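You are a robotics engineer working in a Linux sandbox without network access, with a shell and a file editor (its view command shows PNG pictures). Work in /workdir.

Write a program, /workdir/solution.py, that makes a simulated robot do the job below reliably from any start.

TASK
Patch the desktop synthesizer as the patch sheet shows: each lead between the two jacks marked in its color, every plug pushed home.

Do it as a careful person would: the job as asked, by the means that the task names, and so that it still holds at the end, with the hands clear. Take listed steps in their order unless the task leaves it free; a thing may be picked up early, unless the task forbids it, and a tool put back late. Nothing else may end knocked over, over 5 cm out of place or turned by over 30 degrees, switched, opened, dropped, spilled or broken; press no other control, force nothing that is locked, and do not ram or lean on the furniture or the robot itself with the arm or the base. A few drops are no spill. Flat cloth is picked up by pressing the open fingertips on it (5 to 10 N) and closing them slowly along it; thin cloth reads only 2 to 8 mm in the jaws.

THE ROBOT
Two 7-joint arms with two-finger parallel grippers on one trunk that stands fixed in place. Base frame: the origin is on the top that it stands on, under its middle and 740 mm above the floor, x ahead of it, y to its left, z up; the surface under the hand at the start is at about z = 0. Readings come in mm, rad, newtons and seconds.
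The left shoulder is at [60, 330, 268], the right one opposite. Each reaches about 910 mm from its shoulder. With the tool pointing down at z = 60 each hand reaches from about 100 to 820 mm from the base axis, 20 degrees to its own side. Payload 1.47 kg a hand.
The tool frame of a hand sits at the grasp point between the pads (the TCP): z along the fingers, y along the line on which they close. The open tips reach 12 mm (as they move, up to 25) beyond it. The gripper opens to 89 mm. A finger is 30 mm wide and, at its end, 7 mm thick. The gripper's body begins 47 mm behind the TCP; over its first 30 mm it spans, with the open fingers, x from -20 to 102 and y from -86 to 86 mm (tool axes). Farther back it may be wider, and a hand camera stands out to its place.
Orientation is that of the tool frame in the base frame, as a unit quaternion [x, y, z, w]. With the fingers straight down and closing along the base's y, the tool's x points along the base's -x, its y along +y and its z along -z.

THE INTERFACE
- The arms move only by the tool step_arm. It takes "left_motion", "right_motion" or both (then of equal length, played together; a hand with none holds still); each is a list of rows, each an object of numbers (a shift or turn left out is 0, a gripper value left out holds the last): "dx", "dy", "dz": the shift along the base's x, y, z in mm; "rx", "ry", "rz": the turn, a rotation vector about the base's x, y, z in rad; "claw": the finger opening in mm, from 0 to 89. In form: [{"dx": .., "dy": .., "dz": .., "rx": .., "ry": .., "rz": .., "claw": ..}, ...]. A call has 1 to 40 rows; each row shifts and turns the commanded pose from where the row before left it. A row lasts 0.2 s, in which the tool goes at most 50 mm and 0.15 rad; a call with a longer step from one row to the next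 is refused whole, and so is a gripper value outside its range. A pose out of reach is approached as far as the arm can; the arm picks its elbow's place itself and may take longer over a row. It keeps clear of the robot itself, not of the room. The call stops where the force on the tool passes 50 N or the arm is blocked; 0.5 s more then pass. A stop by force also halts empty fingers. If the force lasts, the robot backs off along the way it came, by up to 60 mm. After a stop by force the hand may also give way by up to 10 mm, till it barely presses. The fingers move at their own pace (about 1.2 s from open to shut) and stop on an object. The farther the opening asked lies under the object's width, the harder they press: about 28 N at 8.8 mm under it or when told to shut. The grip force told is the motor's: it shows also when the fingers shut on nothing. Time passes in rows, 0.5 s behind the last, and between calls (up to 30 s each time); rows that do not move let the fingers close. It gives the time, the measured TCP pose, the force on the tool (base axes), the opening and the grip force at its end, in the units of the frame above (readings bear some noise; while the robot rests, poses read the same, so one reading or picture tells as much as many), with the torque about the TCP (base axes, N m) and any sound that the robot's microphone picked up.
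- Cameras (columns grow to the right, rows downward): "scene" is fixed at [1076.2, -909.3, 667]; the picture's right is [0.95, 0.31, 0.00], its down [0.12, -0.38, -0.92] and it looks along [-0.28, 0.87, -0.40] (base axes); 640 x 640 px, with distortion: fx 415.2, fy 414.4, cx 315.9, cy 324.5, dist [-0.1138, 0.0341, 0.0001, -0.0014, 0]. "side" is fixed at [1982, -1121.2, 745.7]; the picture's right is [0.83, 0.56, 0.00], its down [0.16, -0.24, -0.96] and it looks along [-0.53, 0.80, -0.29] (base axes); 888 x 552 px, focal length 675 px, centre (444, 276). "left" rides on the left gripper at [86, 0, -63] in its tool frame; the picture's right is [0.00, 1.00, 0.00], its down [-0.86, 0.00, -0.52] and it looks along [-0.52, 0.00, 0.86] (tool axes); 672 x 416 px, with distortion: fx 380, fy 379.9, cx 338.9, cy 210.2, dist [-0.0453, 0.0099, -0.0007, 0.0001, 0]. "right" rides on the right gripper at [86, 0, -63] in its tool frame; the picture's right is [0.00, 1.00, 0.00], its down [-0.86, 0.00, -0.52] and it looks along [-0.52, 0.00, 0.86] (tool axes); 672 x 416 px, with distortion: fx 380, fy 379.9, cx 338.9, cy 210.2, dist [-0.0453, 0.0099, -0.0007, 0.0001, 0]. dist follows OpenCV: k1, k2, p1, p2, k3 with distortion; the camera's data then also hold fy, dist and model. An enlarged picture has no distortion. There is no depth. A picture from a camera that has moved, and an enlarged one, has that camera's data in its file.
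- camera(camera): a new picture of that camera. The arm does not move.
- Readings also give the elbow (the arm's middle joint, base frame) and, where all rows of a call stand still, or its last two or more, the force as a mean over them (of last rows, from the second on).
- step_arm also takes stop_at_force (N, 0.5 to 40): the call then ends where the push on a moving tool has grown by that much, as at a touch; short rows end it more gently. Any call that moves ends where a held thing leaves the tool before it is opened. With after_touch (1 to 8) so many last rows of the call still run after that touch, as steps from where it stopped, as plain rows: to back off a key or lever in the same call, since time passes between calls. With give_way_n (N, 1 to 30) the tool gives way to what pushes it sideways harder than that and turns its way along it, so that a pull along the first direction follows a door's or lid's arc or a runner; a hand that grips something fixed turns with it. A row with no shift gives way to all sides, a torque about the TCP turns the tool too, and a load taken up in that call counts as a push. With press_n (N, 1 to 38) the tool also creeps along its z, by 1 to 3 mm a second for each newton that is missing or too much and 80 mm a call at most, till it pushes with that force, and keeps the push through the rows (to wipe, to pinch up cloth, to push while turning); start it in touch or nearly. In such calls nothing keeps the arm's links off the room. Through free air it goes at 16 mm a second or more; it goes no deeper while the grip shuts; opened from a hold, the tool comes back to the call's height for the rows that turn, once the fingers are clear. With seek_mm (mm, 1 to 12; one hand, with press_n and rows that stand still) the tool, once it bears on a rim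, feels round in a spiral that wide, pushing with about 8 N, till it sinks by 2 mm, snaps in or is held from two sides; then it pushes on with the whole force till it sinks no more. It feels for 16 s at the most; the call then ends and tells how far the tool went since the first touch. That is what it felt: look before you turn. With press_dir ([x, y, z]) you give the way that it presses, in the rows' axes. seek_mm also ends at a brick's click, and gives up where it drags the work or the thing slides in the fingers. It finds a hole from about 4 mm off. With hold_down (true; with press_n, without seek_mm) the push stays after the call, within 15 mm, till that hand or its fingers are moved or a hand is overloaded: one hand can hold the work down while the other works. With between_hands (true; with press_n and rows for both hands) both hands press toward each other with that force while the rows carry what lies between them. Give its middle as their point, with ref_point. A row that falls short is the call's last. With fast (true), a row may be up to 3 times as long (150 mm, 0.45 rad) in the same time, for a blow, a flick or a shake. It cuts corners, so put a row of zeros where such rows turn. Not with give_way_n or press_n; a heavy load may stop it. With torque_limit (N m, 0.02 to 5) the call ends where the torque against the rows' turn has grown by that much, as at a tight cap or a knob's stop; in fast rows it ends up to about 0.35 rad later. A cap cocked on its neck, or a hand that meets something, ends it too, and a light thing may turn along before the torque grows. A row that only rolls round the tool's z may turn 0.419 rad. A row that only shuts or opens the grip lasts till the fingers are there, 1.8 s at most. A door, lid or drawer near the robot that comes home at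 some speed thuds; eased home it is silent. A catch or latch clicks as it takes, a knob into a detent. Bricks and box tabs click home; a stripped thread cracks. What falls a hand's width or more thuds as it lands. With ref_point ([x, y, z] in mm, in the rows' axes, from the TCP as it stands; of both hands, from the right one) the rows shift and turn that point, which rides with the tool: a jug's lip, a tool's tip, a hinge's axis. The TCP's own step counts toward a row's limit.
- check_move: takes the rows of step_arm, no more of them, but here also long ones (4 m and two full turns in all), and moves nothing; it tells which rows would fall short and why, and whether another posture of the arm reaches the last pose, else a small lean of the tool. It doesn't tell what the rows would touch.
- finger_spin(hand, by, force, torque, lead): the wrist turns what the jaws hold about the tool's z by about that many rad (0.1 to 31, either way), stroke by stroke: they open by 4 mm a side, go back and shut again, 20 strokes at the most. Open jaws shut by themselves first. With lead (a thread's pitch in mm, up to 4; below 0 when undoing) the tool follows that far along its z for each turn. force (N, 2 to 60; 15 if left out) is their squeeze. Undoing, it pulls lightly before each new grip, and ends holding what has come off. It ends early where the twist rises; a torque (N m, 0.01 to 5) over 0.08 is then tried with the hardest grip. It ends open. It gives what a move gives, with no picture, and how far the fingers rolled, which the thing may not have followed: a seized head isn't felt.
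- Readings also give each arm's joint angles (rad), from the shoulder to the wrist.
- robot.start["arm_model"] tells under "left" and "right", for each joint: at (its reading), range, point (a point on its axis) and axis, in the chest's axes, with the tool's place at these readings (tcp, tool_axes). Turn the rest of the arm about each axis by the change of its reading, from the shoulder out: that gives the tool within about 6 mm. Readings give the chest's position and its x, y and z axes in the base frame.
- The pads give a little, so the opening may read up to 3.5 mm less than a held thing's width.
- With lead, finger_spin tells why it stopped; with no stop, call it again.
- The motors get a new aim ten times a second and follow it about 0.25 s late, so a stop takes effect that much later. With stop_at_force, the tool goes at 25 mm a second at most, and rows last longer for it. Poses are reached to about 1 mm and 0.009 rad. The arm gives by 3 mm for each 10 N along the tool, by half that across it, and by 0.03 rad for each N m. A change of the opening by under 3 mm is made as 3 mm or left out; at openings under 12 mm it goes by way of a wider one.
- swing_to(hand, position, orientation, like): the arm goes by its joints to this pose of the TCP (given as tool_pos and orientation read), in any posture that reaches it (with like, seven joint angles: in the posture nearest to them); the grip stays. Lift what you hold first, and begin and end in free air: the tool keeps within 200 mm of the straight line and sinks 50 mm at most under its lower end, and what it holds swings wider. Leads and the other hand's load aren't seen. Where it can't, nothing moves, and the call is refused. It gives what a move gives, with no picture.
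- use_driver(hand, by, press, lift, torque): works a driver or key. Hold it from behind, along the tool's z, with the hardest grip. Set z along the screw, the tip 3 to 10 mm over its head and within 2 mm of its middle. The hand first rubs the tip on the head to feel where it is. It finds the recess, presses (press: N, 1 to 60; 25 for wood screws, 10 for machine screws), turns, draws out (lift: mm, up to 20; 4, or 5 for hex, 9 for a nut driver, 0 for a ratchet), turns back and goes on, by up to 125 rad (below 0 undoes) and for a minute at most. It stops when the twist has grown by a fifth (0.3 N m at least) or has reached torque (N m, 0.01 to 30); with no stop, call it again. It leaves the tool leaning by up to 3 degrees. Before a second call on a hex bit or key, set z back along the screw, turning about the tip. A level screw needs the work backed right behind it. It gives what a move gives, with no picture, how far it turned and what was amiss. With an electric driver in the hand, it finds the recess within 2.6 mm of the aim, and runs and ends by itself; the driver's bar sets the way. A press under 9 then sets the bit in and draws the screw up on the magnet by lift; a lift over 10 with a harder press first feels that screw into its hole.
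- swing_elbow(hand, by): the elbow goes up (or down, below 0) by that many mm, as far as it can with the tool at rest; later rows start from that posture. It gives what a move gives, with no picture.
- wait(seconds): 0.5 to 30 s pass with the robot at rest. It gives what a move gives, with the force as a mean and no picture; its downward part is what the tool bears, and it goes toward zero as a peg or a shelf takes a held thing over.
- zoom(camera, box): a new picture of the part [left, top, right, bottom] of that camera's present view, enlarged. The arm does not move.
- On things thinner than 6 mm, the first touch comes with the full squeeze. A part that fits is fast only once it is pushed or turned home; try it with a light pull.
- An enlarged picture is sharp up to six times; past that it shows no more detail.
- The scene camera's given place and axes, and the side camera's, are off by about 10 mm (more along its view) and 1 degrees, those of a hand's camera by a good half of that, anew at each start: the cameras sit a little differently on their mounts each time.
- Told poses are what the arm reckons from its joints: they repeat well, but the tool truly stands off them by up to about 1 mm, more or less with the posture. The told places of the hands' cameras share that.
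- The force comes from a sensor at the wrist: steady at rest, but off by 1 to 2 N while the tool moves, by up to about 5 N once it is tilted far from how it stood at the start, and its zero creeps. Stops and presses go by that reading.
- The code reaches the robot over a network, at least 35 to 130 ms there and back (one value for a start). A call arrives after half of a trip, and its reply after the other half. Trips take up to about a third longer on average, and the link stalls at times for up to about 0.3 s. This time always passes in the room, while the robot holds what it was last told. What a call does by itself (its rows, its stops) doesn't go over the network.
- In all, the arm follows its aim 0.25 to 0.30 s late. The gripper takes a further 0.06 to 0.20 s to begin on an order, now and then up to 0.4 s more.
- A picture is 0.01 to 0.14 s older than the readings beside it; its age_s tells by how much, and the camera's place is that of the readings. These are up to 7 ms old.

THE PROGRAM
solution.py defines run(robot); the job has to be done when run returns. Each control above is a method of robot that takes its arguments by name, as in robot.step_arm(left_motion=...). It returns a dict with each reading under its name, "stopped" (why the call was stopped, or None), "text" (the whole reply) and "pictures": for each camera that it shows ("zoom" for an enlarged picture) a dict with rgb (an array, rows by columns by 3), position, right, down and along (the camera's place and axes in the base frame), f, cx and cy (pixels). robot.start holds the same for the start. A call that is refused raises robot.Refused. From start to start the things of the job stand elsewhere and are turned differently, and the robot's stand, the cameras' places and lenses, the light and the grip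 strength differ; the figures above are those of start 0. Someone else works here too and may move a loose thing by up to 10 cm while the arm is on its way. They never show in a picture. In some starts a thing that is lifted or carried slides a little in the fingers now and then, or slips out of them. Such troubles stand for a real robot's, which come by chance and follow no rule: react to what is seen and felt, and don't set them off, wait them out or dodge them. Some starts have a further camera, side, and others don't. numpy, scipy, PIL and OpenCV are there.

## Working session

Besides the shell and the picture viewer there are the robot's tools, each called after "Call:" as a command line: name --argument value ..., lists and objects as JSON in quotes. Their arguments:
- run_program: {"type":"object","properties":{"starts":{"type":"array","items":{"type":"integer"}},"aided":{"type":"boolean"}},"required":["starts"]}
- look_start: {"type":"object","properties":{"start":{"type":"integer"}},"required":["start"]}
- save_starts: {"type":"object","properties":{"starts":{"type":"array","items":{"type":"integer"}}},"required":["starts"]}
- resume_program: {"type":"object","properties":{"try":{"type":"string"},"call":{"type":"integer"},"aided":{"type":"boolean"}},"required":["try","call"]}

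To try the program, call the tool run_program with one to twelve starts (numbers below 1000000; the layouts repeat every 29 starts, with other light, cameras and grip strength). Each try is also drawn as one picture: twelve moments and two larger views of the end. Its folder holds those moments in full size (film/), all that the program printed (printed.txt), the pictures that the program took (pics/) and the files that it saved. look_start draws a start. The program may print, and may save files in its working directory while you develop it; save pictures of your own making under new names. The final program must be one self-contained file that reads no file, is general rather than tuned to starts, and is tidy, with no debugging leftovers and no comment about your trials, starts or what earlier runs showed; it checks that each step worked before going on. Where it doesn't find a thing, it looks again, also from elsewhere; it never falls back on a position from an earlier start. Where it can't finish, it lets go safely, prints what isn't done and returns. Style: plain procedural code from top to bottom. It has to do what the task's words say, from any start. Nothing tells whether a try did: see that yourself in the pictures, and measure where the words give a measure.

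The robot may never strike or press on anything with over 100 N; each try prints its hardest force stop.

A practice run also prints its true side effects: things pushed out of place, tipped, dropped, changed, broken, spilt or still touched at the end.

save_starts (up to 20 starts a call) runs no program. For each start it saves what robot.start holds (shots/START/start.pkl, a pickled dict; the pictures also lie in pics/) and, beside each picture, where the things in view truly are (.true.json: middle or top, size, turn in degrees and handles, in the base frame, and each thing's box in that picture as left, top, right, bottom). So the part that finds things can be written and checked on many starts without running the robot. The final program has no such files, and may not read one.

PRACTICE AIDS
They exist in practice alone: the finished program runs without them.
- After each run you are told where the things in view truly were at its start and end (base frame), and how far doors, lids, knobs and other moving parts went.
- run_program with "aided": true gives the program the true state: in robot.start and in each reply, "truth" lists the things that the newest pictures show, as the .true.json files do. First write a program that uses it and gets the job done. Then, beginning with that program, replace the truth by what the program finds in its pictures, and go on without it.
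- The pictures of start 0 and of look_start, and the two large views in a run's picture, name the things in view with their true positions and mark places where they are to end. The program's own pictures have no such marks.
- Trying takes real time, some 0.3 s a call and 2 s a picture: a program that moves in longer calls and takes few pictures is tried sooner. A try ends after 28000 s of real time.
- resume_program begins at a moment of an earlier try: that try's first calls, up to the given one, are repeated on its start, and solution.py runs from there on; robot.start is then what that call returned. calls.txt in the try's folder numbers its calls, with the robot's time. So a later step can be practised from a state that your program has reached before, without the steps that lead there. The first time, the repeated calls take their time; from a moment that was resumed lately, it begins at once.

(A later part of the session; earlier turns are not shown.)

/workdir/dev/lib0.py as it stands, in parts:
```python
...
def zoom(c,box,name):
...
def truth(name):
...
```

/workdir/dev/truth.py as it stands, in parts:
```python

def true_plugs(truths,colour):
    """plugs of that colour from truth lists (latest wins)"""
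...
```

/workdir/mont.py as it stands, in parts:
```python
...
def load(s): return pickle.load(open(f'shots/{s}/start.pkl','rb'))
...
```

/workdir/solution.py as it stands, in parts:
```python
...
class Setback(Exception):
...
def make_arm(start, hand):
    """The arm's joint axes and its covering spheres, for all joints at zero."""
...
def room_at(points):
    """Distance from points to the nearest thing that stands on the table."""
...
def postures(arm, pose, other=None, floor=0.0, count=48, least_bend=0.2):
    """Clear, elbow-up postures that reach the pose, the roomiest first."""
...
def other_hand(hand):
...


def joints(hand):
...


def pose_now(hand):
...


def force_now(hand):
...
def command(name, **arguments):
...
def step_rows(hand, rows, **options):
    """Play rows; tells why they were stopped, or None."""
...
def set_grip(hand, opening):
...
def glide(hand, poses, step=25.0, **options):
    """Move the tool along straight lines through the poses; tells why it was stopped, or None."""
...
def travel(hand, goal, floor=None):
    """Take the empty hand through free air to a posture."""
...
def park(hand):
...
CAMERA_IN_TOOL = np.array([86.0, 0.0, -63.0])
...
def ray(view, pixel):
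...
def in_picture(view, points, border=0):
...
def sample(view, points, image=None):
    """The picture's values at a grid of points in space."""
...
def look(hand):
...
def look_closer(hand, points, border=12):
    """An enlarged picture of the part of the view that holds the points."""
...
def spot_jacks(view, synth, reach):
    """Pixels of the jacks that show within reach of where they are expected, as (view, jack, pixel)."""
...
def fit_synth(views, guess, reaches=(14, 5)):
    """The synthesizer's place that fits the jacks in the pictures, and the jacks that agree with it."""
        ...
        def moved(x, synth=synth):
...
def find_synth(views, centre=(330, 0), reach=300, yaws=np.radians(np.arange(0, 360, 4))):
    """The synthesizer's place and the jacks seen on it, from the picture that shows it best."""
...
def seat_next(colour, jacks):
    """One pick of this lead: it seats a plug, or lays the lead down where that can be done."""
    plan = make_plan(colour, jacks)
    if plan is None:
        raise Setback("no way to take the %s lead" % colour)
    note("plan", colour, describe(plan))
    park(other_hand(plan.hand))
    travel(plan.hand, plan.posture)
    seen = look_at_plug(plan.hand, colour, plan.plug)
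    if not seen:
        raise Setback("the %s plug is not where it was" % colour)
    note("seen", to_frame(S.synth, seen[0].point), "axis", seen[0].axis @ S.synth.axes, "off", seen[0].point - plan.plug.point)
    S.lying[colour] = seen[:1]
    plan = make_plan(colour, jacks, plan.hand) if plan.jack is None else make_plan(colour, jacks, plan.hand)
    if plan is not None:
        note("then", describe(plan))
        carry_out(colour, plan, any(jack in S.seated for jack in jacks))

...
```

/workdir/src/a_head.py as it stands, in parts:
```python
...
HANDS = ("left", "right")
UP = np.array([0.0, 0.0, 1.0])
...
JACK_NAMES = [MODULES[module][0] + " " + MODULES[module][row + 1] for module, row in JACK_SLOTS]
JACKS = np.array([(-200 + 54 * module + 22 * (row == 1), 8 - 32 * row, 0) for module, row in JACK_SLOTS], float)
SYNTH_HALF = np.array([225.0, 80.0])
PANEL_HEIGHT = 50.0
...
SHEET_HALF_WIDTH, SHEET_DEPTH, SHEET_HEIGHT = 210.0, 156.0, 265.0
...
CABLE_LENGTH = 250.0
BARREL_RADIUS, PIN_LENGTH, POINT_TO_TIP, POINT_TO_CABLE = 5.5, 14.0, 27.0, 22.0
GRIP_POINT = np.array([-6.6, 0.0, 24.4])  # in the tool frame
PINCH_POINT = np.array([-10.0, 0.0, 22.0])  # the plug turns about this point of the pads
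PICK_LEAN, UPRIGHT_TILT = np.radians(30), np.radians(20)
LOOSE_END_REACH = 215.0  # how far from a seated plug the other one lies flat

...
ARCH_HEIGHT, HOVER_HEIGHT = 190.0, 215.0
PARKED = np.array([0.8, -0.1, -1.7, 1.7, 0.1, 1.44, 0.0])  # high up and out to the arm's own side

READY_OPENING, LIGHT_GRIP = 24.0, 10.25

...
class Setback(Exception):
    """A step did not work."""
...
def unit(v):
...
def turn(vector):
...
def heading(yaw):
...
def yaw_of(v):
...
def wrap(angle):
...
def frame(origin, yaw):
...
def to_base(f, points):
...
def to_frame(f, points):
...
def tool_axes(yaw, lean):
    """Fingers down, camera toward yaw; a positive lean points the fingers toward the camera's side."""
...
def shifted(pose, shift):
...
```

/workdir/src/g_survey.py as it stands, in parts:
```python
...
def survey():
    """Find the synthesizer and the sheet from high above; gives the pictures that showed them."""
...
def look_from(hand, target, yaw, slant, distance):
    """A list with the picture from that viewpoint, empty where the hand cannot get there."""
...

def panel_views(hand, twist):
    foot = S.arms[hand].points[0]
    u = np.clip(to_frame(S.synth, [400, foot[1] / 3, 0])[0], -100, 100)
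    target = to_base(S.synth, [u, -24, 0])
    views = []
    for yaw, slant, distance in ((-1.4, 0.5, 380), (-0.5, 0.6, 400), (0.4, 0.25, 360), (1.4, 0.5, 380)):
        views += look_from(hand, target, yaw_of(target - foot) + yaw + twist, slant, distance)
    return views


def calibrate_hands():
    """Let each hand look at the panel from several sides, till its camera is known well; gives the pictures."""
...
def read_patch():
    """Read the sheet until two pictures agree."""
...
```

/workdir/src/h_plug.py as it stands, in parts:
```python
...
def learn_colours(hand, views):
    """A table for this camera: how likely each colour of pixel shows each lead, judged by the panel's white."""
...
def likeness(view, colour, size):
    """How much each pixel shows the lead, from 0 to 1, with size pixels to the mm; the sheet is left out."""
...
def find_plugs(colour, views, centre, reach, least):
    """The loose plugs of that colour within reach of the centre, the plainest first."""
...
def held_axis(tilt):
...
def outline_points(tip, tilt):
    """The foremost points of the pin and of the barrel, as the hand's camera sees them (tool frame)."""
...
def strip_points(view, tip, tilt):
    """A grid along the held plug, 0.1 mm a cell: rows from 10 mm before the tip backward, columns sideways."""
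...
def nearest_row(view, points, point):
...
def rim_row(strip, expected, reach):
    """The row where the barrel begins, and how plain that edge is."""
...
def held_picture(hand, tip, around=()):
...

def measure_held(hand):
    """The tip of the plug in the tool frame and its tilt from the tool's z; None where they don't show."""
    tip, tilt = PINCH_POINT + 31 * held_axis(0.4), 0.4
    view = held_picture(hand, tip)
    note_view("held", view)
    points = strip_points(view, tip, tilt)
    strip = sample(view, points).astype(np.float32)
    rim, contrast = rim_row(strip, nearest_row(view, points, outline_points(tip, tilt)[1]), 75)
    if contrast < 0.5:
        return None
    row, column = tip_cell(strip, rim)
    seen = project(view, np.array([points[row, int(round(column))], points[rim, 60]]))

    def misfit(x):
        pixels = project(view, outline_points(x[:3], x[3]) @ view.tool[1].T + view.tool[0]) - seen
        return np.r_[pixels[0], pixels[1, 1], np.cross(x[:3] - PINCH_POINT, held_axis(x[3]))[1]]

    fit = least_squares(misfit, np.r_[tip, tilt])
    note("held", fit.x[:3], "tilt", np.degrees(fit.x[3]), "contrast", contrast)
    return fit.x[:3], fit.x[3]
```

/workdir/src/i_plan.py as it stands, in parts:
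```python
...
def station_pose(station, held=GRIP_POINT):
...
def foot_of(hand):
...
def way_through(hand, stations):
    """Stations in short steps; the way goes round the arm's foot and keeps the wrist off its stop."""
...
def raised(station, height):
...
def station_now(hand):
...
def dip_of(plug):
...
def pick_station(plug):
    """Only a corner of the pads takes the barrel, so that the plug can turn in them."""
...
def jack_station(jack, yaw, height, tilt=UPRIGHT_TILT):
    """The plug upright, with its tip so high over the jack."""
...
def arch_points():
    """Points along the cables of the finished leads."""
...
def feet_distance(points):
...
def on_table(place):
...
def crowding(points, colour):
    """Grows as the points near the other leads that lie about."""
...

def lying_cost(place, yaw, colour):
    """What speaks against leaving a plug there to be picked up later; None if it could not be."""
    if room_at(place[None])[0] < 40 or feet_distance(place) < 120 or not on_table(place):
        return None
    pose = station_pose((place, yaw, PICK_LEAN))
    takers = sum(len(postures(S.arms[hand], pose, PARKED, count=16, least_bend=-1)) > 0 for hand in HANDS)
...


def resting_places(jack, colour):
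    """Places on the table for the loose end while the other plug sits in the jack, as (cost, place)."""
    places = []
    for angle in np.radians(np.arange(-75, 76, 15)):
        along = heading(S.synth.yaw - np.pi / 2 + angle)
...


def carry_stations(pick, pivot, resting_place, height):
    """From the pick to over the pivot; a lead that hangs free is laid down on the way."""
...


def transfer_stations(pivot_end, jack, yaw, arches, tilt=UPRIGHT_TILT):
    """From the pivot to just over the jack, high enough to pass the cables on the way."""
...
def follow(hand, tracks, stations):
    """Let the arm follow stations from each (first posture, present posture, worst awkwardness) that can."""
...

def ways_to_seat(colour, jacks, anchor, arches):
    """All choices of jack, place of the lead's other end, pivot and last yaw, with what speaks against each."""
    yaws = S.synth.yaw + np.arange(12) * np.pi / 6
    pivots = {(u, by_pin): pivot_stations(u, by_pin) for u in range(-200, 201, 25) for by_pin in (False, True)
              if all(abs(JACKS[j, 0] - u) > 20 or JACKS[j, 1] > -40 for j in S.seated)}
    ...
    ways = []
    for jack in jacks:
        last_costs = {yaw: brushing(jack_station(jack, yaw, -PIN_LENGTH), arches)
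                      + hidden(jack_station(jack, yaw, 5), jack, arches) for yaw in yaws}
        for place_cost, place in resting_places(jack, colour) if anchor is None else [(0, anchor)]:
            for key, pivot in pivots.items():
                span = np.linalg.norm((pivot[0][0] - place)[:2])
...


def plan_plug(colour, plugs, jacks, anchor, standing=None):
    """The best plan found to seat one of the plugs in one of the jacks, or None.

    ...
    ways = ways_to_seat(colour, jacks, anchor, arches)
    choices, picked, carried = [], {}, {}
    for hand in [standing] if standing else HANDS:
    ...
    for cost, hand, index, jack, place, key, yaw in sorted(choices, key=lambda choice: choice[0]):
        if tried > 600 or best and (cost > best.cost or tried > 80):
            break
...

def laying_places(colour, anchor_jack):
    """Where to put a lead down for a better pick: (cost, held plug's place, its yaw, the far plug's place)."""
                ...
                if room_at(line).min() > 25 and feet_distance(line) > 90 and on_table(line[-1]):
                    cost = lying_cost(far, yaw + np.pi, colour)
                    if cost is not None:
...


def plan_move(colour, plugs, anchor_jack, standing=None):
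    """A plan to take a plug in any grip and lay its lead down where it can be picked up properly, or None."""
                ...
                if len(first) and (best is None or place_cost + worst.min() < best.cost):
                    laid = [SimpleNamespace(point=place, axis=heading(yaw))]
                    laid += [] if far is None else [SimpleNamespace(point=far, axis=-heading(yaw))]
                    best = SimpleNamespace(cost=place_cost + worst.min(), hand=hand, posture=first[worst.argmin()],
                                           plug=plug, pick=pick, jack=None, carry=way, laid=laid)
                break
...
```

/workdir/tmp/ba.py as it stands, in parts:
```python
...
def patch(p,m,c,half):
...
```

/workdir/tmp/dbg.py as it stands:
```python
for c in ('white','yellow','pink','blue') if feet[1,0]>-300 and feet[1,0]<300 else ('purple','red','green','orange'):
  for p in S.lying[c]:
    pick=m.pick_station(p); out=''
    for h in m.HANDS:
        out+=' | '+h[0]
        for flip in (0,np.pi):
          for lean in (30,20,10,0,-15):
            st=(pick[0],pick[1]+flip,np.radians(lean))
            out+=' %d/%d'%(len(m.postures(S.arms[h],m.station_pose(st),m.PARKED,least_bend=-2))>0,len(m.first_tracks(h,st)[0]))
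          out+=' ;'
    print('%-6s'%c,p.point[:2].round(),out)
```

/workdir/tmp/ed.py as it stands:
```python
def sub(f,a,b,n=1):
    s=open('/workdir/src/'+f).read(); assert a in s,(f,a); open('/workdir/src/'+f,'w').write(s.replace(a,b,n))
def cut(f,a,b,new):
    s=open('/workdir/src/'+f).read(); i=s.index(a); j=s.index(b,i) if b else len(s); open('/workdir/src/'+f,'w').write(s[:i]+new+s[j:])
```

View /workdir/tmp/m.png

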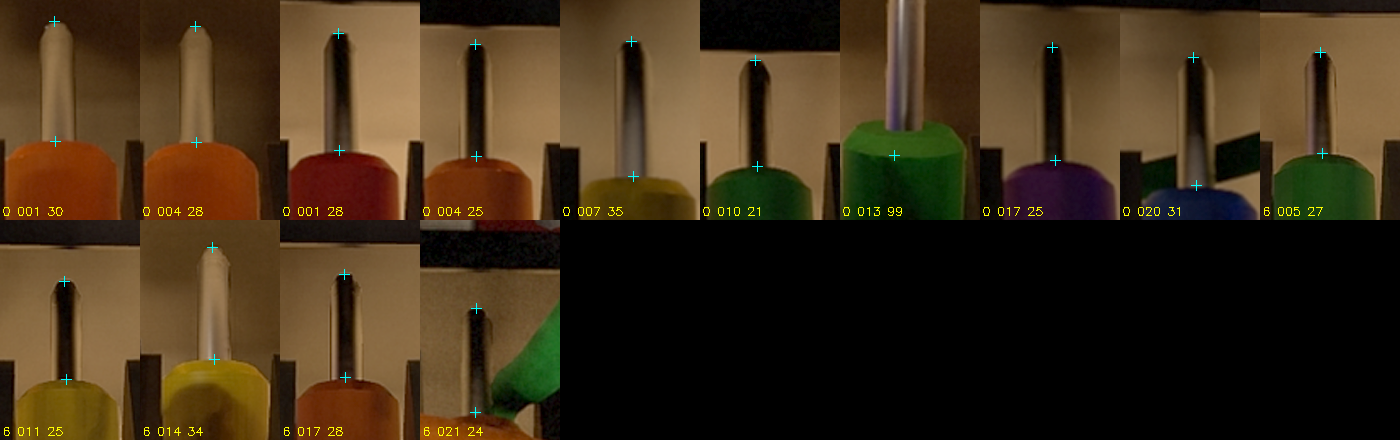

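```bash
cd /workdir; python3 - <<'E'
exec(open('/workdir/tmp/ed.py').read())
sub('a_head.py','PINCH_POINT = np.array([-10.0, 0.0, 22.0])  # the plug turns about this point of the pads\n','')
sub('a_head.py','LOOSE_END_REACH = 215.0  # how far from a seated plug the other one lies flat','LOOSE_END_REACH, LOOSE_END_DIP = 215.0, np.radians(16)  # how the other plug lies when one is seated')
sub('h_plug.py','def measure_held(hand):','def measure_held(hand, by_pin):')
sub('h_plug.py','''    tip, tilt = PINCH_POINT + 31 * held_axis(0.4), 0.4
''','''    pinch = np.array([-11.8 if by_pin else -9.3, 0.0, 22.0])  # the point of the pads that it has turned about
    tip, tilt = pinch + 31 * held_axis(0.4), 0.4
''')
sub('h_plug.py','PINCH_POINT','pinch')
cut('i_plan.py','def lying_cost','def carry_stations','''def lying_cost(plug, colour):
    """What speaks against leaving a plug so to be picked up later; None if it could not be."""
    place = plug.point
    if room_at(place[None])[0] < 40 or feet_distance(place) < 120 or not on_table(place):
        return None
    pose = station_pose(pick_station(plug))
    takers = sum(len(postures(S.arms[hand], pose, PARKED, count=16, least_bend=-1)) > 0 for hand in HANDS)
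    if takers == 0:
        return None
    return crowding(place, colour) + max(0, 190 - feet_distance(place)) / 50 + 0.2 * (2 - takers)


def loose_end(jack, yaw):
    """The other plug of a lead as it comes to lie, that way from its seated plug."""
    place = (to_base(S.synth, JACKS[jack]) + LOOSE_END_REACH * heading(yaw)) * [1, 1, 0] + 9 * UP
    return SimpleNamespace(point=place, axis=np.cos(LOOSE_END_DIP) * heading(yaw) - np.sin(LOOSE_END_DIP) * UP, score=0)


def resting_places(jack, colour):
    """Ways for the loose end to lie while its other plug sits in the jack, as (cost, plug), with the next pick in mind."""
    seated = S.seated
    key = jack, frozenset({*seated, jack}), tuple(np.round(S.synth.origin / 20))
    if key not in S.resting_places:
        S.seated, S.resting_places[key] = {**seated, jack: colour}, []
        for angle in np.radians(np.arange(-75, 76, 15)):
            plug = loose_end(jack, S.synth.yaw - np.pi / 2 + angle)
            cost = lying_cost(plug, colour)
            sequel = None if cost is None else plan_plug(colour, [plug], patience=20)
            if sequel is not None:
                S.resting_places[key].append((cost + 0.1 * angle ** 2 + 0.5 * (sequel.cost - 1), plug))
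        S.seated = seated
    return S.resting_places[key]


''')
sub('i_plan.py','''def ways_to_seat(colour, jacks, anchor, arches):''','''def seated_jack(colour):
    return next((jack for jack in S.patch[colour] if jack in S.seated), None)


def ways_to_seat(colour, arches):''')
sub('i_plan.py','''    yaws = S.synth.yaw + np.arange(12) * np.pi / 6
''','''    yaws, anchor = S.synth.yaw + np.arange(12) * np.pi / 6, seated_jack(colour)
''')
sub('i_plan.py','''    for jack in jacks:
        last_costs''','''    for jack in set(S.patch[colour]) - {anchor}:
        last_costs''')
sub('i_plan.py','''        for place_cost, place in resting_places(jack, colour) if anchor is None else [(0, anchor)]:
''','''        if anchor is None:
            places = [(cost, plug.point) for cost, plug in resting_places(jack, colour)]
        else:
            places = [(0, to_base(S.synth, JACKS[anchor]))]
        for place_cost, place in places:
''')
cut('i_plan.py','def plan_plug','    choices, picked','''def plan_plug(colour, plugs, standing=None, patience=80):
    """The best plan found to seat one of these plugs, or None; a standing hand starts from its present posture."""
    arches, tethered = arch_points(), seated_jack(colour) is not None
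    ways = ways_to_seat(colour, arches)
''')
sub('i_plan.py','if tried > 600 or best and (cost > best.cost or tried > 80):','if tried > 8 * patience or best and (cost > best.cost or tried > patience):')
cut('i_plan.py','def laying_places','    places = []\n    for u in','''def laying_places(colour):
    """Where to put a lead down for a better pick: (cost, held plug's place, its yaw, the far plug's place)."""
    if seated_jack(colour) is not None:
        return [(cost, plug.point, yaw_of(plug.axis), None) for cost, plug in resting_places(seated_jack(colour), colour)]
''')
sub('i_plan.py','lying_cost(far, yaw + np.pi, colour)','lying_cost(SimpleNamespace(point=far, axis=-heading(yaw)), colour)')
sub('i_plan.py','def plan_move(colour, plugs, anchor_jack, standing=None):','def plan_move(colour, plugs, standing=None):')
sub('i_plan.py','laying_places(colour, anchor_jack)','laying_places(colour)')
sub('i_plan.py','axis=heading(yaw))]','axis=heading(yaw), score=0)]')
sub('i_plan.py','point=far, axis=-heading(yaw))]','point=far, axis=-heading(yaw), score=0)]')
sub('i_plan.py','jack=None, carry=way, laid=laid)','jack=None, by_pin=True, carry=way, laid=laid)')
sub('g_survey.py','''def panel_views(hand, twist):''','''def look_round(target, twist=0.0):
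    """Pictures of a place from three sides, by the hand that has it at a good distance."""
    for hand in sorted(HANDS, key=lambda h: abs(np.linalg.norm(target - foot_of(h)) - 400)):
        park(other_hand(hand))
        outward = yaw_of(target - foot_of(hand)) + twist
        views = [view for yaw in (-0.9, 0, 0.9) for view in look_from(hand, target, outward + yaw, 0.28, 430)]
        if len(views) > 1:
            return views
    return []


def panel_views(hand, twist):''')
E
cat > src/j_handle.py <<'E'

# ---------------------------------------------------------------- handling a plug

def go_along(hand, way, step=25.0, held=GRIP_POINT, **options):
    """Move along the stations; anything that stops the hand is a setback."""
    stopped = glide(hand, [station_pose(station, held) for station in way], step, **options)
    if stopped:
        raise Setback("the hand was stopped: " + stopped)


def can_follow(hand, way):
    q = joints(hand)[None]
    return len(follow(hand, (q, q, np.zeros(1)), way)[0]) > 0


def settle(hand, pose, tolerance):
    """Correct what is left of the way to a pose close by."""
    for _ in range(4):
        if np.linalg.norm(pose_now(hand)[0] - pose[0]) > tolerance:
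            glide(hand, [pose], 4)


def holds_plug(hand):
    return LIGHT_GRIP + 0.4 < S.reading[hand + "_grip_width"] < 2 * BARREL_RADIUS + 2


def check_grip(hand):
    if not holds_plug(hand):
        raise Setback("the fingers hold no plug (%.1f mm)" % S.reading[hand + "_grip_width"])


def pick_up(plan):
    """A plug that lies flat is taken with the fingertips just off the surface, which they feel for."""
    hand, pick = plan.hand, plan.pick
    above = raised(pick, pick[0][2] + 16)
    go_along(hand, way_through(hand, [station_now(hand), raised(pick, HOVER_HEIGHT), above]), 35)
    command("wait", seconds=0.5)
    settle(hand, station_pose(above), 1.2)
    feel = 3.0 * (abs(plan.plug.axis[2]) < 0.14 and plan.jack is not None)
    if glide(hand, [shifted(station_pose(pick), -feel * UP)], 3, stop_at_force=4):
        note("touched at", (pose_now(hand)[0] - station_pose(pick)[0]))
        glide(hand, [shifted(pose_now(hand), UP)])
    else:
        note("no touch", feel)
        settle(hand, station_pose(pick), 0.7)
    set_grip(hand, 0 if plan.by_pin else LIGHT_GRIP)
    note_held("picked", hand)
    check_grip(hand)


def stand_up(plan):
    """Turn the plug in the fingers against the synthesizer's front; gives its tip and tilt in the tool."""
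    hand, inward = plan.hand, S.synth.axes[:, 1]
    start, end, clear = [station_pose(station) for station in plan.pivot]
    go_along(hand, plan.pivot[:1], 5, stop_at_force=6)
    settle(hand, start, 0.8)
    note_held("start", hand)
    for further in (0, 3, 6):
        if plan.by_pin:
            glide(hand, [shifted(end, further * inward)], 4, stop_at_force=16)
        else:
            glide(hand, [end], 5, stop_at_force=10)
            note_held("down", hand)
            check_grip(hand)
            glide(hand, [shifted(end, 5 * inward)], 1.2, stop_at_force=2.5)
            set_grip(hand, 0)
        note_held("turned", hand)
        check_grip(hand)
        glide(hand, [clear], 8)
        held = measure_held(hand, plan.by_pin)
        if held is not None and np.radians(5) < held[1] < np.radians(30 if plan.by_pin and further < 6 else 36):
            return held
        if not plan.by_pin:
            break
    raise Setback("the plug did not stand up in the fingers")


def aim(hand, jack, tip, tilt):
    """Where the camera sees the jack, and where the tip is now that the plug may have slid a little."""
    place = to_base(S.synth, JACKS[jack])
    view = held_picture(hand, tip, place + 15 * np.array([[1, 1, 0], [1, -1, 0], [-1, 1, 0], [-1, -1, 0]]))
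    note_view("aim", view, jack=jack, tip=tip, tilt=tilt)
    points = strip_points(view, tip, tilt)
    expected = nearest_row(view, points, outline_points(tip, tilt)[1])
    slid = (expected - rim_row(sample(view, points).astype(np.float32), expected, 45)[0]) / 10
    spots = [spot for spot in spot_jacks(view, S.synth, 5) if spot[1] == jack]
    note("aim slid", slid, "spotted", len(spots))
    if not spots:
        spots = spot_jacks(look(hand), S.synth, 5)
    if not spots:
        raise Setback("the jack is not where it was")
    offsets = []
    for seen_in, number, pixel in spots:
        camera, sight = ray(seen_in, pixel)
        offsets.append(camera + sight * (place[2] - camera[2]) / sight[2] - to_base(S.synth, JACKS[number]))
    offset = np.median(offsets, 0)
    note("hole offset", offset, len(spots))
    S.synth = frame(S.synth.origin + 0.3 * offset, S.synth.yaw)
    return place + offset, tip + 1.3 * slid * held_axis(tilt) * (abs(slid) > 0.5)


def tip_depth(hand, tip, hole):
    position, axes = pose_now(hand)
    return (hole - position - axes @ tip)[2]


def enter(hand, tip, hole):
    """Feel for the panel beside the jack, which tells how far off the tip is, and put the pin in; gives the tip."""
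    axes = pose_now(hand)[1]

    def over(place, height):
        return place + height * UP - axes @ tip, axes

    beside = hole + 5 * axes[:, 1]
    glide(hand, [over(beside, 4.5)], 4)
    if not glide(hand, [over(beside, -6)], 1.2, stop_at_force=3):
        raise Setback("the pin did not meet the panel")
    sight = unit(tip - CAMERA_IN_TOOL)
    note("touch", tip_depth(hand, tip, hole), force_now(hand) - S.force_zero)
    tip = tip + sight * (tip_depth(hand, tip, hole) / (axes @ sight)[2])
    glide(hand, [shifted(pose_now(hand), 4 * UP), over(hole, 4)], 4)
    for height in (2.8, 1.6):
        glide(hand, [over(hole, height)], 2)
    note("before", pose_now(hand)[0] + pose_now(hand)[1] @ tip - hole)
    glide(hand, [over(hole, -5.5)], 1.2, stop_at_force=5)
    note("entered", tip_depth(hand, tip, hole), force_now(hand) - S.force_zero)
    if tip_depth(hand, tip, hole) < 2.5:
        step_rows(hand, [{}] * 2, press_n=9, press_dir=[0, 0, -1], seek_mm=3)
        note("sought", tip_depth(hand, tip, hole), force_now(hand) - S.force_zero, S.reading["text"].splitlines()[-2:])
    if tip_depth(hand, tip, hole) < 2.5:
        raise Setback("the pin did not find the jack")
    return tip


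def press(hand, most, travel_limit):
    """Push down in steps, giving way sideways, till the plug snaps in; tells whether it did."""
    height, snapped, waited = pose_now(hand)[0][2], False, 0
    while not snapped and waited < 4 and height - pose_now(hand)[0][2] < travel_limit:
        force = force_now(hand) - S.force_zero
        down = np.clip(0.35 * (most - force[2]), 0, 2.2)
        waited += down < 1
        if step_rows(hand, [dict(dx=0.22 * force[0], dy=0.22 * force[1], dz=-down)]):
            break
        snapped = "snap" in S.reading["text"]
        note("press %.1f" % (height - pose_now(hand)[0][2]), force_now(hand) - S.force_zero, snapped)
    for _ in range(2):
        force = force_now(hand) - S.force_zero
        if np.linalg.norm(force) > 5:
            step_rows(hand, [dict(dx=0.15 * force[0], dy=0.15 * force[1], dz=0.27 * force[2])])
    return snapped


def push_in(hand, jack, tip, tilt):
    """Put the held plug into the jack and press it home, with a new grip if it slides or sticks."""
    hole, tip = aim(hand, jack, tip, tilt)
    S.force_zero = force_now(hand)
    tip = enter(hand, tip, hole)
    note_held("in", hand)
    if press(hand, 30, PIN_LENGTH + 2.5 - tip_depth(hand, tip, hole)):
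        note("home", tip_depth(hand, tip, hole), "tip off", (pose_now(hand)[0] + pose_now(hand)[1] @ tip - hole) @ tool_axes(station_now(hand)[1], 0))
        return
    note_held("stuck", hand)
    yaw = station_now(hand)[1]
    for _ in range(2):
        set_grip(hand, READY_OPENING)
        position, axes = hole + 18 * UP, tool_axes(yaw, -0.2)
        pose = position - axes @ [-5, 0, 24.4], axes
        glide(hand, [pose], 3, stop_at_force=8)
        set_grip(hand, 0)
        note_held("regrip", hand)
        check_grip(hand)
        if press(hand, 40, 12):
            return
    raise Setback("the plug did not go home")


def let_go(hand):
    set_grip(hand, READY_OPENING)
    here = station_now(hand)
    go_along(hand, [raised(here, here[0][2] + 30)], 10)
    go_along(hand, [raised(here, max(HOVER_HEIGHT, here[0][2] + 30))])


def carry_out(colour, plan):
    hand, first = plan.hand, seated_jack(colour) is None
    pick_up(plan)
    go_along(hand, plan.carry)
    check_grip(hand)
    if plan.jack is None:
        S.lying[colour] = plan.laid
    else:
        tip, tilt = stand_up(plan)
        stations = transfer_stations(plan.pivot[2], plan.jack, plan.yaw, arch_points(), tilt)
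        stations[-1:] = [raised(stations[-1], stations[-1][0][2] + 15)]
        held = tip - POINT_TO_TIP * held_axis(tilt)
        go_along(hand, way_through(hand, stations), held=held)
        go_along(hand, [jack_station(plan.jack, plan.yaw, 9, tilt)], 5, held, stop_at_force=6)
        check_grip(hand)
        push_in(hand, plan.jack, tip, tilt)
        S.seated[plan.jack] = colour
        S.lying[colour] = []
        if first:
            S.lying[colour] = [loose_end(plan.jack, yaw_of(plan.resting_place - to_base(S.synth, JACKS[plan.jack])))]
    let_go(hand)


def put_down(hand, colour):
    """After a setback: lay down in front of the synthesizer what the fingers may hold, and lift the hand clear."""
    if 1.5 < S.reading[hand + "_grip_width"] < READY_OPENING - 4:
        glide(hand, [shifted(pose_now(hand), 25 * UP)], 8)
        here = station_now(hand)
        high = raised(here, max(here[0][2], 200 if room_at(here[0][None] * [1, 1, 0])[0] < 0 else 110))
        places = [place[:3] for place in laying_places(colour)] if seated_jack(colour) is not None else []
        for u in range(-200, 201, 50):
            for v in (-190, -160, -130):
                place = to_base(S.synth, [u, v, -PANEL_HEIGHT])
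                cost = 4 + np.linalg.norm((place - here[0])[:2]) / 60 + (v + 190) / 40 + crowding(place, colour)
                places += [(cost, place, yaw) for yaw in (here[1], S.synth.yaw - np.pi / 2) if on_table(place)]
        for _, place, yaw in sorted(places, key=lambda item: item[0]):
            down = raised((place, yaw, 0.25), 32)
            way = way_through(hand, [here, high, raised(down, high[0][2]), raised(down, 55)])
            if can_follow(hand, way + [down]):
                glide(hand, [station_pose(station) for station in way])
                glide(hand, [shifted(pose_now(hand), -23 * UP)], 5, stop_at_force=4)
                break
    set_grip(hand, READY_OPENING)
    here = station_now(hand)
    glide(hand, [station_pose(raised(here, max(HOVER_HEIGHT + 30, here[0][2])))], 15)
E
cat > src/k_run.py <<'E'

# ---------------------------------------------------------------- the job

def loose_count(colour):
    return sum(jack not in S.seated for jack in S.patch[colour])


def find_synth_again(views):
    """Follow the synthesizer if the pictures show that it has been moved."""
    near = fit_synth(views, S.synth, (5,))
    far = find_synth(views, S.synth.origin, 130, S.synth.yaw + np.radians(np.arange(-24, 25, 3)))
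    if len(far[1]) > max(5, 2 * len(near[1])):
        note("synth moved", far[0].origin - S.synth.origin, len(near[1]), len(far[1]))
        S.synth = far[0]


def search(colours, places, twist=0.0):
    """Look at one place after another (u, v) till the loose plugs of these colours have been seen."""
    for colour in colours:
        S.lying[colour] = []
    for u, v in places:
        missing = [colour for colour in colours if len(S.lying[colour]) < loose_count(colour)]
        if not missing:
            return
        target = to_base(S.synth, [u, v, -PANEL_HEIGHT])
        views = look_round(target, twist)
        note_view("search", *views, centre=target)
        if abs(u) < SYNTH_HALF[0] and views:
            find_synth_again(views)
        for colour in missing:
            for plug in find_plugs(colour, views, target, 290, 0.6):
                plain = plug.score > 0.72 or room_at(plug.point[None] * [1, 1, 0])[0] > 10
                apart = [np.linalg.norm(plug.point - known.point) for known in S.lying[colour]]
                if plain and len(apart) < loose_count(colour) and all(20 < d < CABLE_LENGTH + 70 for d in apart):
                    note("found", colour, plug.score, to_frame(S.synth, plug.point), plug.axis @ S.synth.axes)
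                    S.lying[colour].append(plug)


def look_at_plug(hand, colour, plug):
    """Two close pictures from either side of where the plug should be; gives it as they show it, or None."""
    place, yaw, lean = raised(station_now(hand), HOVER_HEIGHT)
    corners = plug.point + 95 * np.array([[1, 0, 0], [-1, 0, 0], [0, 1, 0], [0, -1, 0]])
    views, used = [], []
    for shift, lean in (((0, 65), 0.1), ((0, -65), 0.1), ((0, 0), 0.1), ((-70, 0), 0.3), ((70, 0), 0.0), ((0, 0), lean)):
        way = way_through(hand, [station_now(hand), (place + turn(UP * yaw)[:, :2] @ shift, yaw, lean)])
        if len(views) < 2 and can_follow(hand, way):
            go_along(hand, way, 40)
            views.append(look_closer(hand, corners))
    note_view("plug", *views, centre=plug.point, colour=colour)
    seen = [p for p in find_plugs(colour, views, plug.point, 130, 0.62)
            if p.score > 0.72 or room_at(p.point[None] * [1, 1, 0])[0] > 10]
    return max(seen, key=lambda p: p.score - np.linalg.norm(p.point - plug.point) / 500, default=None)


def choose_plan(colour, plugs, standing=None):
    return plan_plug(colour, plugs, standing) or plan_move(colour, plugs, standing)


def approach(colour):
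    """Bring a hand over a loose plug of the lead and measure the plug; gives the plan to go on from there."""
    measured = None
    for _ in range(4):
        plan = choose_plan(colour, S.lying[colour])
        if plan is None:
            raise Setback("no way to take a plug of the %s lead" % colour)
        note("plan", colour, describe(plan))
        S.hand = plan.hand
        park(other_hand(plan.hand))
        travel(plan.hand, plan.posture)
        if plan.plug is measured:
            return plan
        measured = look_at_plug(plan.hand, colour, plan.plug)
        if measured is None:
            raise Setback("the %s plug is not where it was" % colour)
        note_seen(colour, measured, plan.plug)
        S.lying[colour] = [measured if plug is plan.plug else plug for plug in S.lying[colour]]
        close = choose_plan(colour, [measured], plan.hand)
        if close is not None and (close.jack is None) <= (plan.jack is None) and close.cost < plan.cost + 1:
            note("then", describe(close))
            return close
    raise Setback("no steady plan for the %s lead" % colour)


def patch_lead(colour):
    """Seat the lead's loose plugs, looking for them anew after each setback."""
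    for attempt in range(8):
        if loose_count(colour) == 0:
            return
        try:
            if not S.lying[colour]:
                near = to_frame(S.synth, S.last_place[colour])[:2]
                places = sorted(SEARCH_PLACES, key=lambda place: np.linalg.norm(place - near))
                search([colour], [(np.clip(near[0], -150, 150), -90)] + places, 0.5 * (attempt % 3 - 1))
            S.last_place[colour] = S.lying[colour][0].point if S.lying[colour] else S.last_place[colour]
            carry_out(colour, approach(colour))
            note_scene(colour)
        except Setback as setback:
            print("The %s lead: %s" % (colour, setback))
            note_scene("fail_" + colour)
            S.last_place[colour] = pose_now(S.hand)[0]
            put_down(S.hand, colour)
            S.lying[colour] = []


def check_panel():
    """Look at the seated plugs from several sides; those that don't show are no longer counted as seated."""
    unseen = set(S.seated)
    for hand, twist in zip(2 * (S.hand, other_hand(S.hand)), (0, 0, 0.4, 0.4)):
        if unseen:
            park(other_hand(hand))
            for view in panel_views(hand, twist):
                note_view("check", view)
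                for colour in {S.seated[jack] for jack in unseen}:
                    image = likeness(view, colour, view.f / 380)
                    for jack in unseen & set(S.patch[colour]):
                        barrel = to_base(S.synth, JACKS[jack] + np.outer([4, 9, 14, 19], UP))
                        if in_picture(view, barrel).all() and sample(view, barrel[None], image).min() > 0.5:
                            unseen.remove(jack)
    for jack in unseen:
        print("No %s plug shows in %s." % (S.seated.pop(jack), JACK_NAMES[jack]))


def lead_order():
    """From one end of the panel to the other, beginning where an arm's foot stands in front of it."""
    feet = to_frame(S.synth, [foot_of(hand) for hand in HANDS])
    way = -1 if any(v < 0 and 0 < u < SYNTH_HALF[0] + 35 for u, v, _ in feet) else 1
    return sorted(S.patch, key=lambda colour: way * JACKS[S.patch[colour], 0].mean())


def get_ready(robot):
    S.robot, S.reading = robot, robot.start
    S.arms = {hand: make_arm(robot.start, hand) for hand in HANDS}
    S.mount = {hand: np.zeros(6) for hand in HANDS}
    S.synth = S.sheet = None
    S.lens, S.colour_table, S.patch, S.seated, S.lying, S.resting_places = {}, {}, {}, {}, {}, {}
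    S.free_height, S.hand = SHEET_HEIGHT + 20, HANDS[0]


def look_things_over():
    survey()
    views = calibrate_hands()
    for hand in HANDS:
        learn_colours(hand, views)
    S.patch = read_patch()
    S.last_place = {colour: S.synth.origin for colour in S.patch}
    search(list(S.patch), SEARCH_PLACES[:3])
    known = [plug.point for plugs in S.lying.values() for plug in plugs] + [foot_of(hand) for hand in HANDS]
    known += list(to_base(S.synth, [[u, -200, 0] for u in (-SYNTH_HALF[0], SYNTH_HALF[0])]))
    S.table = cv2.convexHull(np.array(known, np.float32)[:, :2].copy())


def run(robot):
    get_ready(robot)
    try:
        look_things_over()
        for _ in range(3):
            for colour in lead_order():
                patch_lead(colour)
            check_panel()
            if not any(loose_count(colour) for colour in S.patch):
                break
    except Setback as setback:
        print("Stopping:", setback)
    for hand in HANDS:
        try:
            park(hand)
        except Setback as setback:
            print("The %s hand stays where it is: %s" % (hand, setback))
    undone = ["%s in %s" % (colour, JACK_NAMES[jack]) for colour in S.patch for jack in S.patch[colour] if jack not in S.seated]
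    if undone or not S.patch:
        print("Not done:", ", ".join(undone) or "no lead is patched")
    else:
        print("All leads are patched.")
E
python3 - <<'E'
exec(open('/workdir/tmp/ed.py').read())
sub('a_head.py','READY_OPENING, LIGHT','''SEARCH_PLACES = [(-300, -70), (300, -70), (0, -170), (0, 0), (-300, -280), (300, -280), (-450, 60), (450, 60)]  # u, v
READY_OPENING, LIGHT''')
E
cat > dev/notes.py <<'E'

# ---- dev only
import pickle, builtins, os, re, time
np.set_printoptions(precision=1,suppress=True,linewidth=170)
_log=open('log.txt','w'); os.makedirs('views',exist_ok=True); _T0=time.time()
START=int(re.search(r'start(\d+)',os.getcwd()).group(1)) if 'start' in os.getcwd() else None
def print(*a):
    builtins.print('%6.1f'%S.reading['time_s'],*['%.2f'%x if isinstance(x,(float,np.floating)) else x for x in a],file=_log,flush=True)
def note(*a): print(' ',*a)
class _Rob:
    def __init__(s,r): s.r=r; s.truth=None
    def __getattr__(s,k):
        f=getattr(s.r,k)
        if k in('camera','zoom','step_arm','swing_to','wait'):
            def g(**a):
                x=f(**a); s.truth=x.get('truth') or s.truth
                if 'heard' in x['text'] and 'snap' not in x['text']: note('SOUND',[l for l in x['text'].splitlines() if 'heard' in l])
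                if x.get('stopped') and 'changed by as much' not in x['stopped']: note('STOP',x['stopped'])
                return x
            return g
        return f
_make_view=make_view
def make_view(hand,picture):
    v=_make_view(hand,picture); v.truth=S.robot.truth; v.time=S.reading['time_s']; return v
_K=[0]
def note_view(kind,*views,**k):
    vs=[SimpleNamespace(**{**vars(v),'rgb':cv2.imencode('.jpg',v.rgb[...,::-1],[1,97,cv2.IMWRITE_JPEG_SAMPLING_FACTOR,cv2.IMWRITE_JPEG_SAMPLING_FACTOR_444])[1]}) for v in views]
    pickle.dump(dict(k,views=vs,synth=S.synth,sheet=S.sheet,mount=S.mount,seated=dict(S.seated),lens=S.lens,lying=S.lying,patch=S.patch,table=getattr(S,'table',None),reading={k:v for k,v in S.reading.items() if k not in('pictures',)}),open('views/%04d_%s.pkl'%(S.reading['time_s'],kind),'wb'))
    if not os.path.exists('views/tables.pkl'): pickle.dump({h:{c:t.astype(np.float16) for c,t in T.items()} for h,T in S.colour_table.items()},open('views/tables.pkl','wb'))
def describe(p):
    if p.jack is None: return 'move %s %.2f %s'%(p.hand,p.cost,[to_frame(S.synth,l.point)[:2].round() for l in p.laid])
    pv=to_frame(S.synth,p.pivot[1][0])
    return '%s j%d %.2f %s u=%d yaw %d H %d rest %s'%(p.hand,p.jack,p.cost,'pin' if p.by_pin else 'rear',round(pv[0]),round(np.degrees(wrap(p.yaw-S.synth.yaw))),max(x[0][2] for x in p.carry),'-' if p.resting_place is None else to_frame(S.synth,p.resting_place)[:2].round())
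def note_held(tag,hand):
    t=''
    if 'truth' in S.robot.start and TRUTH_HELD:
        S.robot.camera(camera=hand); p,R=pose_now(hand)
        T=[t for t in S.robot.truth or [] if t['name'].endswith('mini plug') and np.linalg.norm(t['centre']-p)<50]
        if T: x=min(T,key=lambda t:np.linalg.norm(t['centre']-p-R@[-4,0,30])); t='T tilt %d %s z%d'%(x['tilt'],R.T@(x['centre']-p),x['centre'][2])
    note(tag,t,'at',to_frame(S.synth,station_now(hand)[0]),'F',force_now(hand),'w',S.reading[hand+'_grip_width'],S.reading[hand+'_grip_force'])
TRUTH_HELD=True
def note_seen(colour,p,old):
    T=true_plugs([S.robot.truth],colour); t=''
    if T:
        q=min(T,key=lambda q:np.linalg.norm(p.point-q.point)); e=p.point-q.point
        t='err %s %d deg'%(np.array([e@q.axis,e@np.cross(UP,q.axis),e[2]]),np.degrees(np.arccos(min(1,p.axis@q.axis))))
    note('seen',p.score,to_frame(S.synth,p.point),'yaw %d dip %d'%(np.degrees(wrap(yaw_of(p.axis)-S.synth.yaw)),np.degrees(dip_of(p))),'off %d'%np.linalg.norm(p.point-old.point),t)
def note_scene(name):
    c=S.robot.start['pictures']['scene']; P=to_base(S.synth,[[u,v,z] for u in(-330,330) for v in(-270,80) for z in(-50,150)])
    d=(P-c['position'])@np.c_[c['right'],c['down'],c['along']]; px=np.array([c['cx'],c['cy']])+c['f']*d[:,:2]/d[:,2:]
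    lo,hi=np.clip(px.min(0),0,600),np.clip(px.max(0),40,640)
    cv2.imwrite('s%04d_%s.jpg'%(S.reading['time_s'],name),S.robot.zoom(camera='scene',box=[int(x) for x in(*lo,*hi)])['pictures']['zoom']['rgb'][...,::-1])
    note('==',name,len(S.seated),'real %d cpu %d'%(time.time()-_T0,time.process_time()))
_run=run
def run(robot):
    try: _run(_Rob(robot))
    except Exception:
        import traceback; print(traceback.format_exc())
E
cat > dev/few.py <<'E'
_lead_order=lead_order
class Enough(Exception): pass
_patch_lead=patch_lead
def patch_lead(colour):
    if lead_order().index(colour)>=NLEADS or S.reading['time_s']>TMAX: raise Enough()
    _patch_lead(colour)
_approach=approach
def approach(colour):
    if S.reading['time_s']>TMAX: raise Enough()
    return _approach(colour)
E
cat > d.sh <<'E'
#!/bin/sh
cd /workdir; cat src/[a-k]_*.py dev/truth.py dev/notes.py "$@" > solution.py; python3 -c "import ast;ast.parse(open('solution.py').read())"
E
cat > b.sh <<'E'
#!/bin/sh
cd /workdir; cat src/[a-k]_*.py | grep -v '^ *note[a-z_]*(' > tmp/final.py; cat tmp/final.py "$@" > solution.py
E
cat > tmp/t8.py <<'E'
import sys; sys.path.insert(0,'/workdir')
import pickle,time,glob,numpy as np,cv2,json
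import solution as m
from types import SimpleNamespace as NS
np.set_printoptions(precision=1,suppress=True,linewidth=170)
S=m.S
exec('\n'.join(l for l in open('/workdir/dev/notes.py').read().split('def note_held')[0].split('def describe')[1:]).join(['def describe','']),m.__dict__)
for s in map(int,sys.argv[1:]):
    d=pickle.load(open(f'/workdir/runs/016_start{s}/views/survey.pkl','rb'))
    m.get_ready(NS(start=pickle.load(open(f'/workdir/shots/{s}/start.pkl','rb'))))
    S.synth,S.sheet,S.mount,S.reading,S.patch=d['synth'],d['sheet'],d['mount'],d['reading'],d['patch']; S.free_height=190
    T=[v.truth for v in d['views']+d['cal']]+[S.robot.start.get('truth')]+[json.load(open(f)) for f in glob.glob(f'/workdir/shots/{s}/pics/*.true.json')]
    T=[t if not isinstance(t,dict) else t.get('things') for t in T]
    S.lying={c:m.true_plugs(T,c) for c in m.COLOURS}
    for c,p in S.lying.items():
        if len(p)==1: p.append(NS(point=p[0].point-294*p[0].axis,axis=-p[0].axis))
    def lane(c,a,b,w):
        A,B=S.lying[a],S.lying[b]
        S.lying[c]=[NS(point=p.point+w*(min(B,key=lambda o:np.linalg.norm(o.point-p.point)).point-p.point),axis=p.axis) for p in A]
    lane('pink','yellow','blue',.5); lane('white','yellow','blue',-.5); lane('purple','red','green',-1)
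    pts=[p.point[:2] for P in S.lying.values() for p in P]+[m.foot_of(h)[:2] for h in m.HANDS]
    S.table=cv2.convexHull(np.array(pts,np.float32))
    print('start',s,'feet',np.array([m.to_frame(S.synth,m.foot_of(h)) for h in m.HANDS])[:,:2].ravel())
    if 'DBG' in __import__('os').environ: exec(open('/workdir/tmp/dbg.py').read()); break
    for c in m.lead_order():
        for k in range(4):
            if not m.loose_count(c): break
            t=time.time(); p=m.choose_plan(c,S.lying[c])
            print('  %-6s'%c,p and m.describe(p),'%.1fs'%(time.time()-t))
            if p is None: break
            S.reading=dict(S.reading); S.reading[p.hand+'_joint angles']=p.posture; S.reading[m.other_hand(p.hand)+'_joint angles']=m.PARKED
            if p.jack is None: S.lying[c]=p.laid; continue
            S.seated[p.jack]=c
            if p.resting_place is not None: S.lying[c]=[m.loose_end(p.jack,m.yaw_of(p.resting_place-m.to_base(S.synth,m.JACKS[p.jack])))]
        for j in S.patch[c]: S.seated[j]=c
        S.lying[c]=[]
E
./b.sh dev/truth.py;  (python3 tmp/t8.py 0 1 > tmp/a.txt &  python3 tmp/t8.py 6 8 > tmp/b.txt; wait) ; cat tmp/a.txt tmp/b.txt | sed 's/np.float64//g; s/array//g; s/rest -//'
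```

```text
start 0 feet [ 214.9  347.4 -445.   342.3]
  red    right j2 1.58 pin u=0 yaw 90 H 330 rest [-146. -207.] 9.0s
  red    right j1 0.79 rear u=-200 yaw -150 H 110  0.2s
  orange right j5 1.65 pin u=0 yaw 90 H 330 rest [-148. -200.] 6.7s
  orange right j4 0.89 rear u=-125 yaw -120 H 110  0.2s
  yellow left j8 2.70 pin u=100 yaw 90 H 330 rest [ -38. -207.] 8.7s
  yellow left j3 2.48 rear u=-75 yaw -60 H 110  0.2s
  green  right j10 2.07 pin u=25 yaw 90 H 330 rest [-136. -144.] 10.7s
  green  right j7 0.98 rear u=-75 yaw -120 H 110  0.2s
  pink   left j14 2.12 pin u=100 yaw 120 H 330 rest [ -60. -176.] 9.2s
  pink   left j9 1.54 rear u=0 yaw -120 H 110  0.2s
  purple left j13 2.91 pin u=100 yaw 90 H 400 rest [ -37. -178.] 10.6s
  purple left j12 1.26 rear u=100 yaw -120 H 110  0.2s
  blue   left j17 2.55 pin u=125 yaw 90 H 330 rest [ -28. -208.] 7.0s
  blue   left j11 2.97 rear u=50 yaw 90 H 110  0.5s
  white  left j18 2.80 rear u=175 yaw -90 H 330 rest [386. -48.] 6.6s
  white  left j15 2.32 rear u=175 yaw -120 H 110  0.1s
start 1 feet [-530.5 -140.4  128.  -184. ]
  white  move right 2.29 [([-294., -125.]), ([   0., -125.])] 1.3s
  white  move right 1.84 [([-294., -125.]), ([   0., -125.])] 2.2s
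  white  move right 1.84 [([-294., -125.]), ([   0., -125.])] 2.6s
  white  move right 1.84 [([-294., -125.]), ([   0., -125.])] 2.3s
  blue   right j11 4.91 pin u=-200 yaw 60 H 330 rest [ -69. -210.] 1.8s
  blue   left j17 3.25 rear u=-125 yaw 90 H 110  1.2s
  purple right j13 2.78 pin u=-200 yaw 90 H 330 rest [ -37. -178.] 2.0s
  purple left j12 1.05 rear u=-25 yaw -120 H 110  0.2s
  pink   move right 1.87 [([-294., -125.]), ([   0., -125.])] 1.8s
  pink   left j14 4.65 pin u=-200 yaw 90 H 330 rest [ -60. -176.] 0.5s
  pink   left j9 1.04 rear u=-25 yaw -120 H 110  0.3s
  green  right j10 2.72 pin u=-200 yaw 90 H 330 rest [ -40. -200.] 2.0s
  green  left j7 1.37 rear u=-100 yaw -120 H 110  0.4s
  yellow move right 2.09 [([-294., -125.]), ([   0., -125.])] 2.1s
  yellow left j8 3.07 pin u=-175 yaw 90 H 330 rest [ -38. -207.] 0.4s
  yellow left j3 1.47 rear u=-125 yaw -90 H 110  0.4s
  orange right j5 2.56 pin u=-175 yaw 90 H 330 rest [ -36. -200.] 2.4s
  orange left j4 1.40 rear u=-125 yaw -90 H 110  0.4s
  red    right j2 2.42 pin u=-200 yaw 90 H 330 rest [-354.  -48.] 3.7s
  red    right j1 1.86 rear u=-125 yaw -90 H 110  0.4s
start 6 feet [-507.2 -184.1  152.8 -179.6]
  white  move right 1.97 [([-294., -125.]), ([   0., -125.])] 0.8s
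  white  move right 1.32 [([-294., -125.]), ([   0., -125.])] 0.7s
  white  move right 1.32 [([-294., -125.]), ([   0., -125.])] 0.7s
  white  move right 1.32 [([-294., -125.]), ([   0., -125.])] 0.7s
  blue   right j17 7.79 pin u=-150 yaw 90 H 480 rest [ -62. -164.] 5.1s
  blue   left j11 2.06 rear u=25 yaw -150 H 110  0.3s
  purple left j13 2.77 pin u=-200 yaw 90 H 330 rest [ -37. -178.] 2.0s
  purple left j12 0.58 rear u=25 yaw -120 H 110  0.3s
  pink   move right 1.72 [([-294., -125.]), ([   0., -125.])] 1.7s
  pink   right j14 4.42 pin u=-200 yaw 60 H 330 rest [ -60. -176.] 0.4s
  pink   left j9 1.48 rear u=-25 yaw -120 H 110  0.3s
  green  right j10 3.05 pin u=-200 yaw 90 H 330 rest [ -40. -200.] 2.7s
  green  left j7 1.39 rear u=-100 yaw -90 H 110  0.5s
  yellow move right 1.88 [([-294., -125.]), ([   0., -125.])] 2.7s
  yellow right j3 2.12 pin u=-150 yaw 120 H 330 rest [ -16. -210.] 0.4s
  yellow left j8 1.71 rear u=-125 yaw 90 H 110  0.2s
  orange right j5 2.84 pin u=-175 yaw 90 H 330 rest [ -36. -200.] 3.3s
  orange left j4 1.50 rear u=-125 yaw -90 H 110  0.4s
  red    right j2 1.76 pin u=-200 yaw 90 H 330 rest [-354.  -48.] 3.7s
  red    right j1 0.87 rear u=-200 yaw -90 H 110  0.3s
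start 8 feet [-507.3 -150.1  152.  -181.5]
  white  move right 1.98 [([-294., -125.]), ([  -0., -125.])] 0.7s
  white  move right 1.33 [([-294., -125.]), ([  -0., -125.])] 0.5s
  white  move right 1.33 [([-294., -125.]), ([  -0., -125.])] 0.5s
  white  move right 1.33 [([-294., -125.]), ([  -0., -125.])] 0.5s
  blue   right j17 7.91 pin u=-150 yaw 90 H 480 rest [ -62. -164.] 7.2s
  blue   left j11 2.08 rear u=0 yaw -150 H 110  0.8s
  purple left j13 2.84 pin u=-200 yaw 90 H 330 rest [ -37. -178.] 2.7s
  purple left j12 0.53 rear u=0 yaw -120 H 110  0.3s
  pink   move right 1.72 [([-294., -125.]), ([  -0., -125.])] 1.7s
  pink   right j14 4.47 pin u=-200 yaw 60 H 330 rest [ -60. -176.] 0.5s
  pink   left j9 1.47 rear u=-25 yaw -120 H 110  0.3s
  green  right j10 3.06 pin u=-200 yaw 90 H 330 rest [ -40. -200.] 3.1s
  green  left j7 1.39 rear u=-100 yaw -90 H 110  0.6s
  yellow move right 1.88 [([-294., -125.]), ([  -0., -125.])] 2.3s
  yellow right j3 2.14 pin u=-150 yaw 120 H 330 rest [ -17. -210.] 0.4s
  yellow left j8 1.83 rear u=-125 yaw 90 H 110  0.2s
  orange right j5 2.85 pin u=-175 yaw 90 H 330 rest [ -36. -200.] 2.2s
  orange left j4 1.51 rear u=-125 yaw -90 H 110  0.4s
  red    right j2 2.30 pin u=-200 yaw 90 H 330 rest [-354.  -48.] 4.4s
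  red    right j1 1.72 rear u=-125 yaw -90 H 110  0.4s
```

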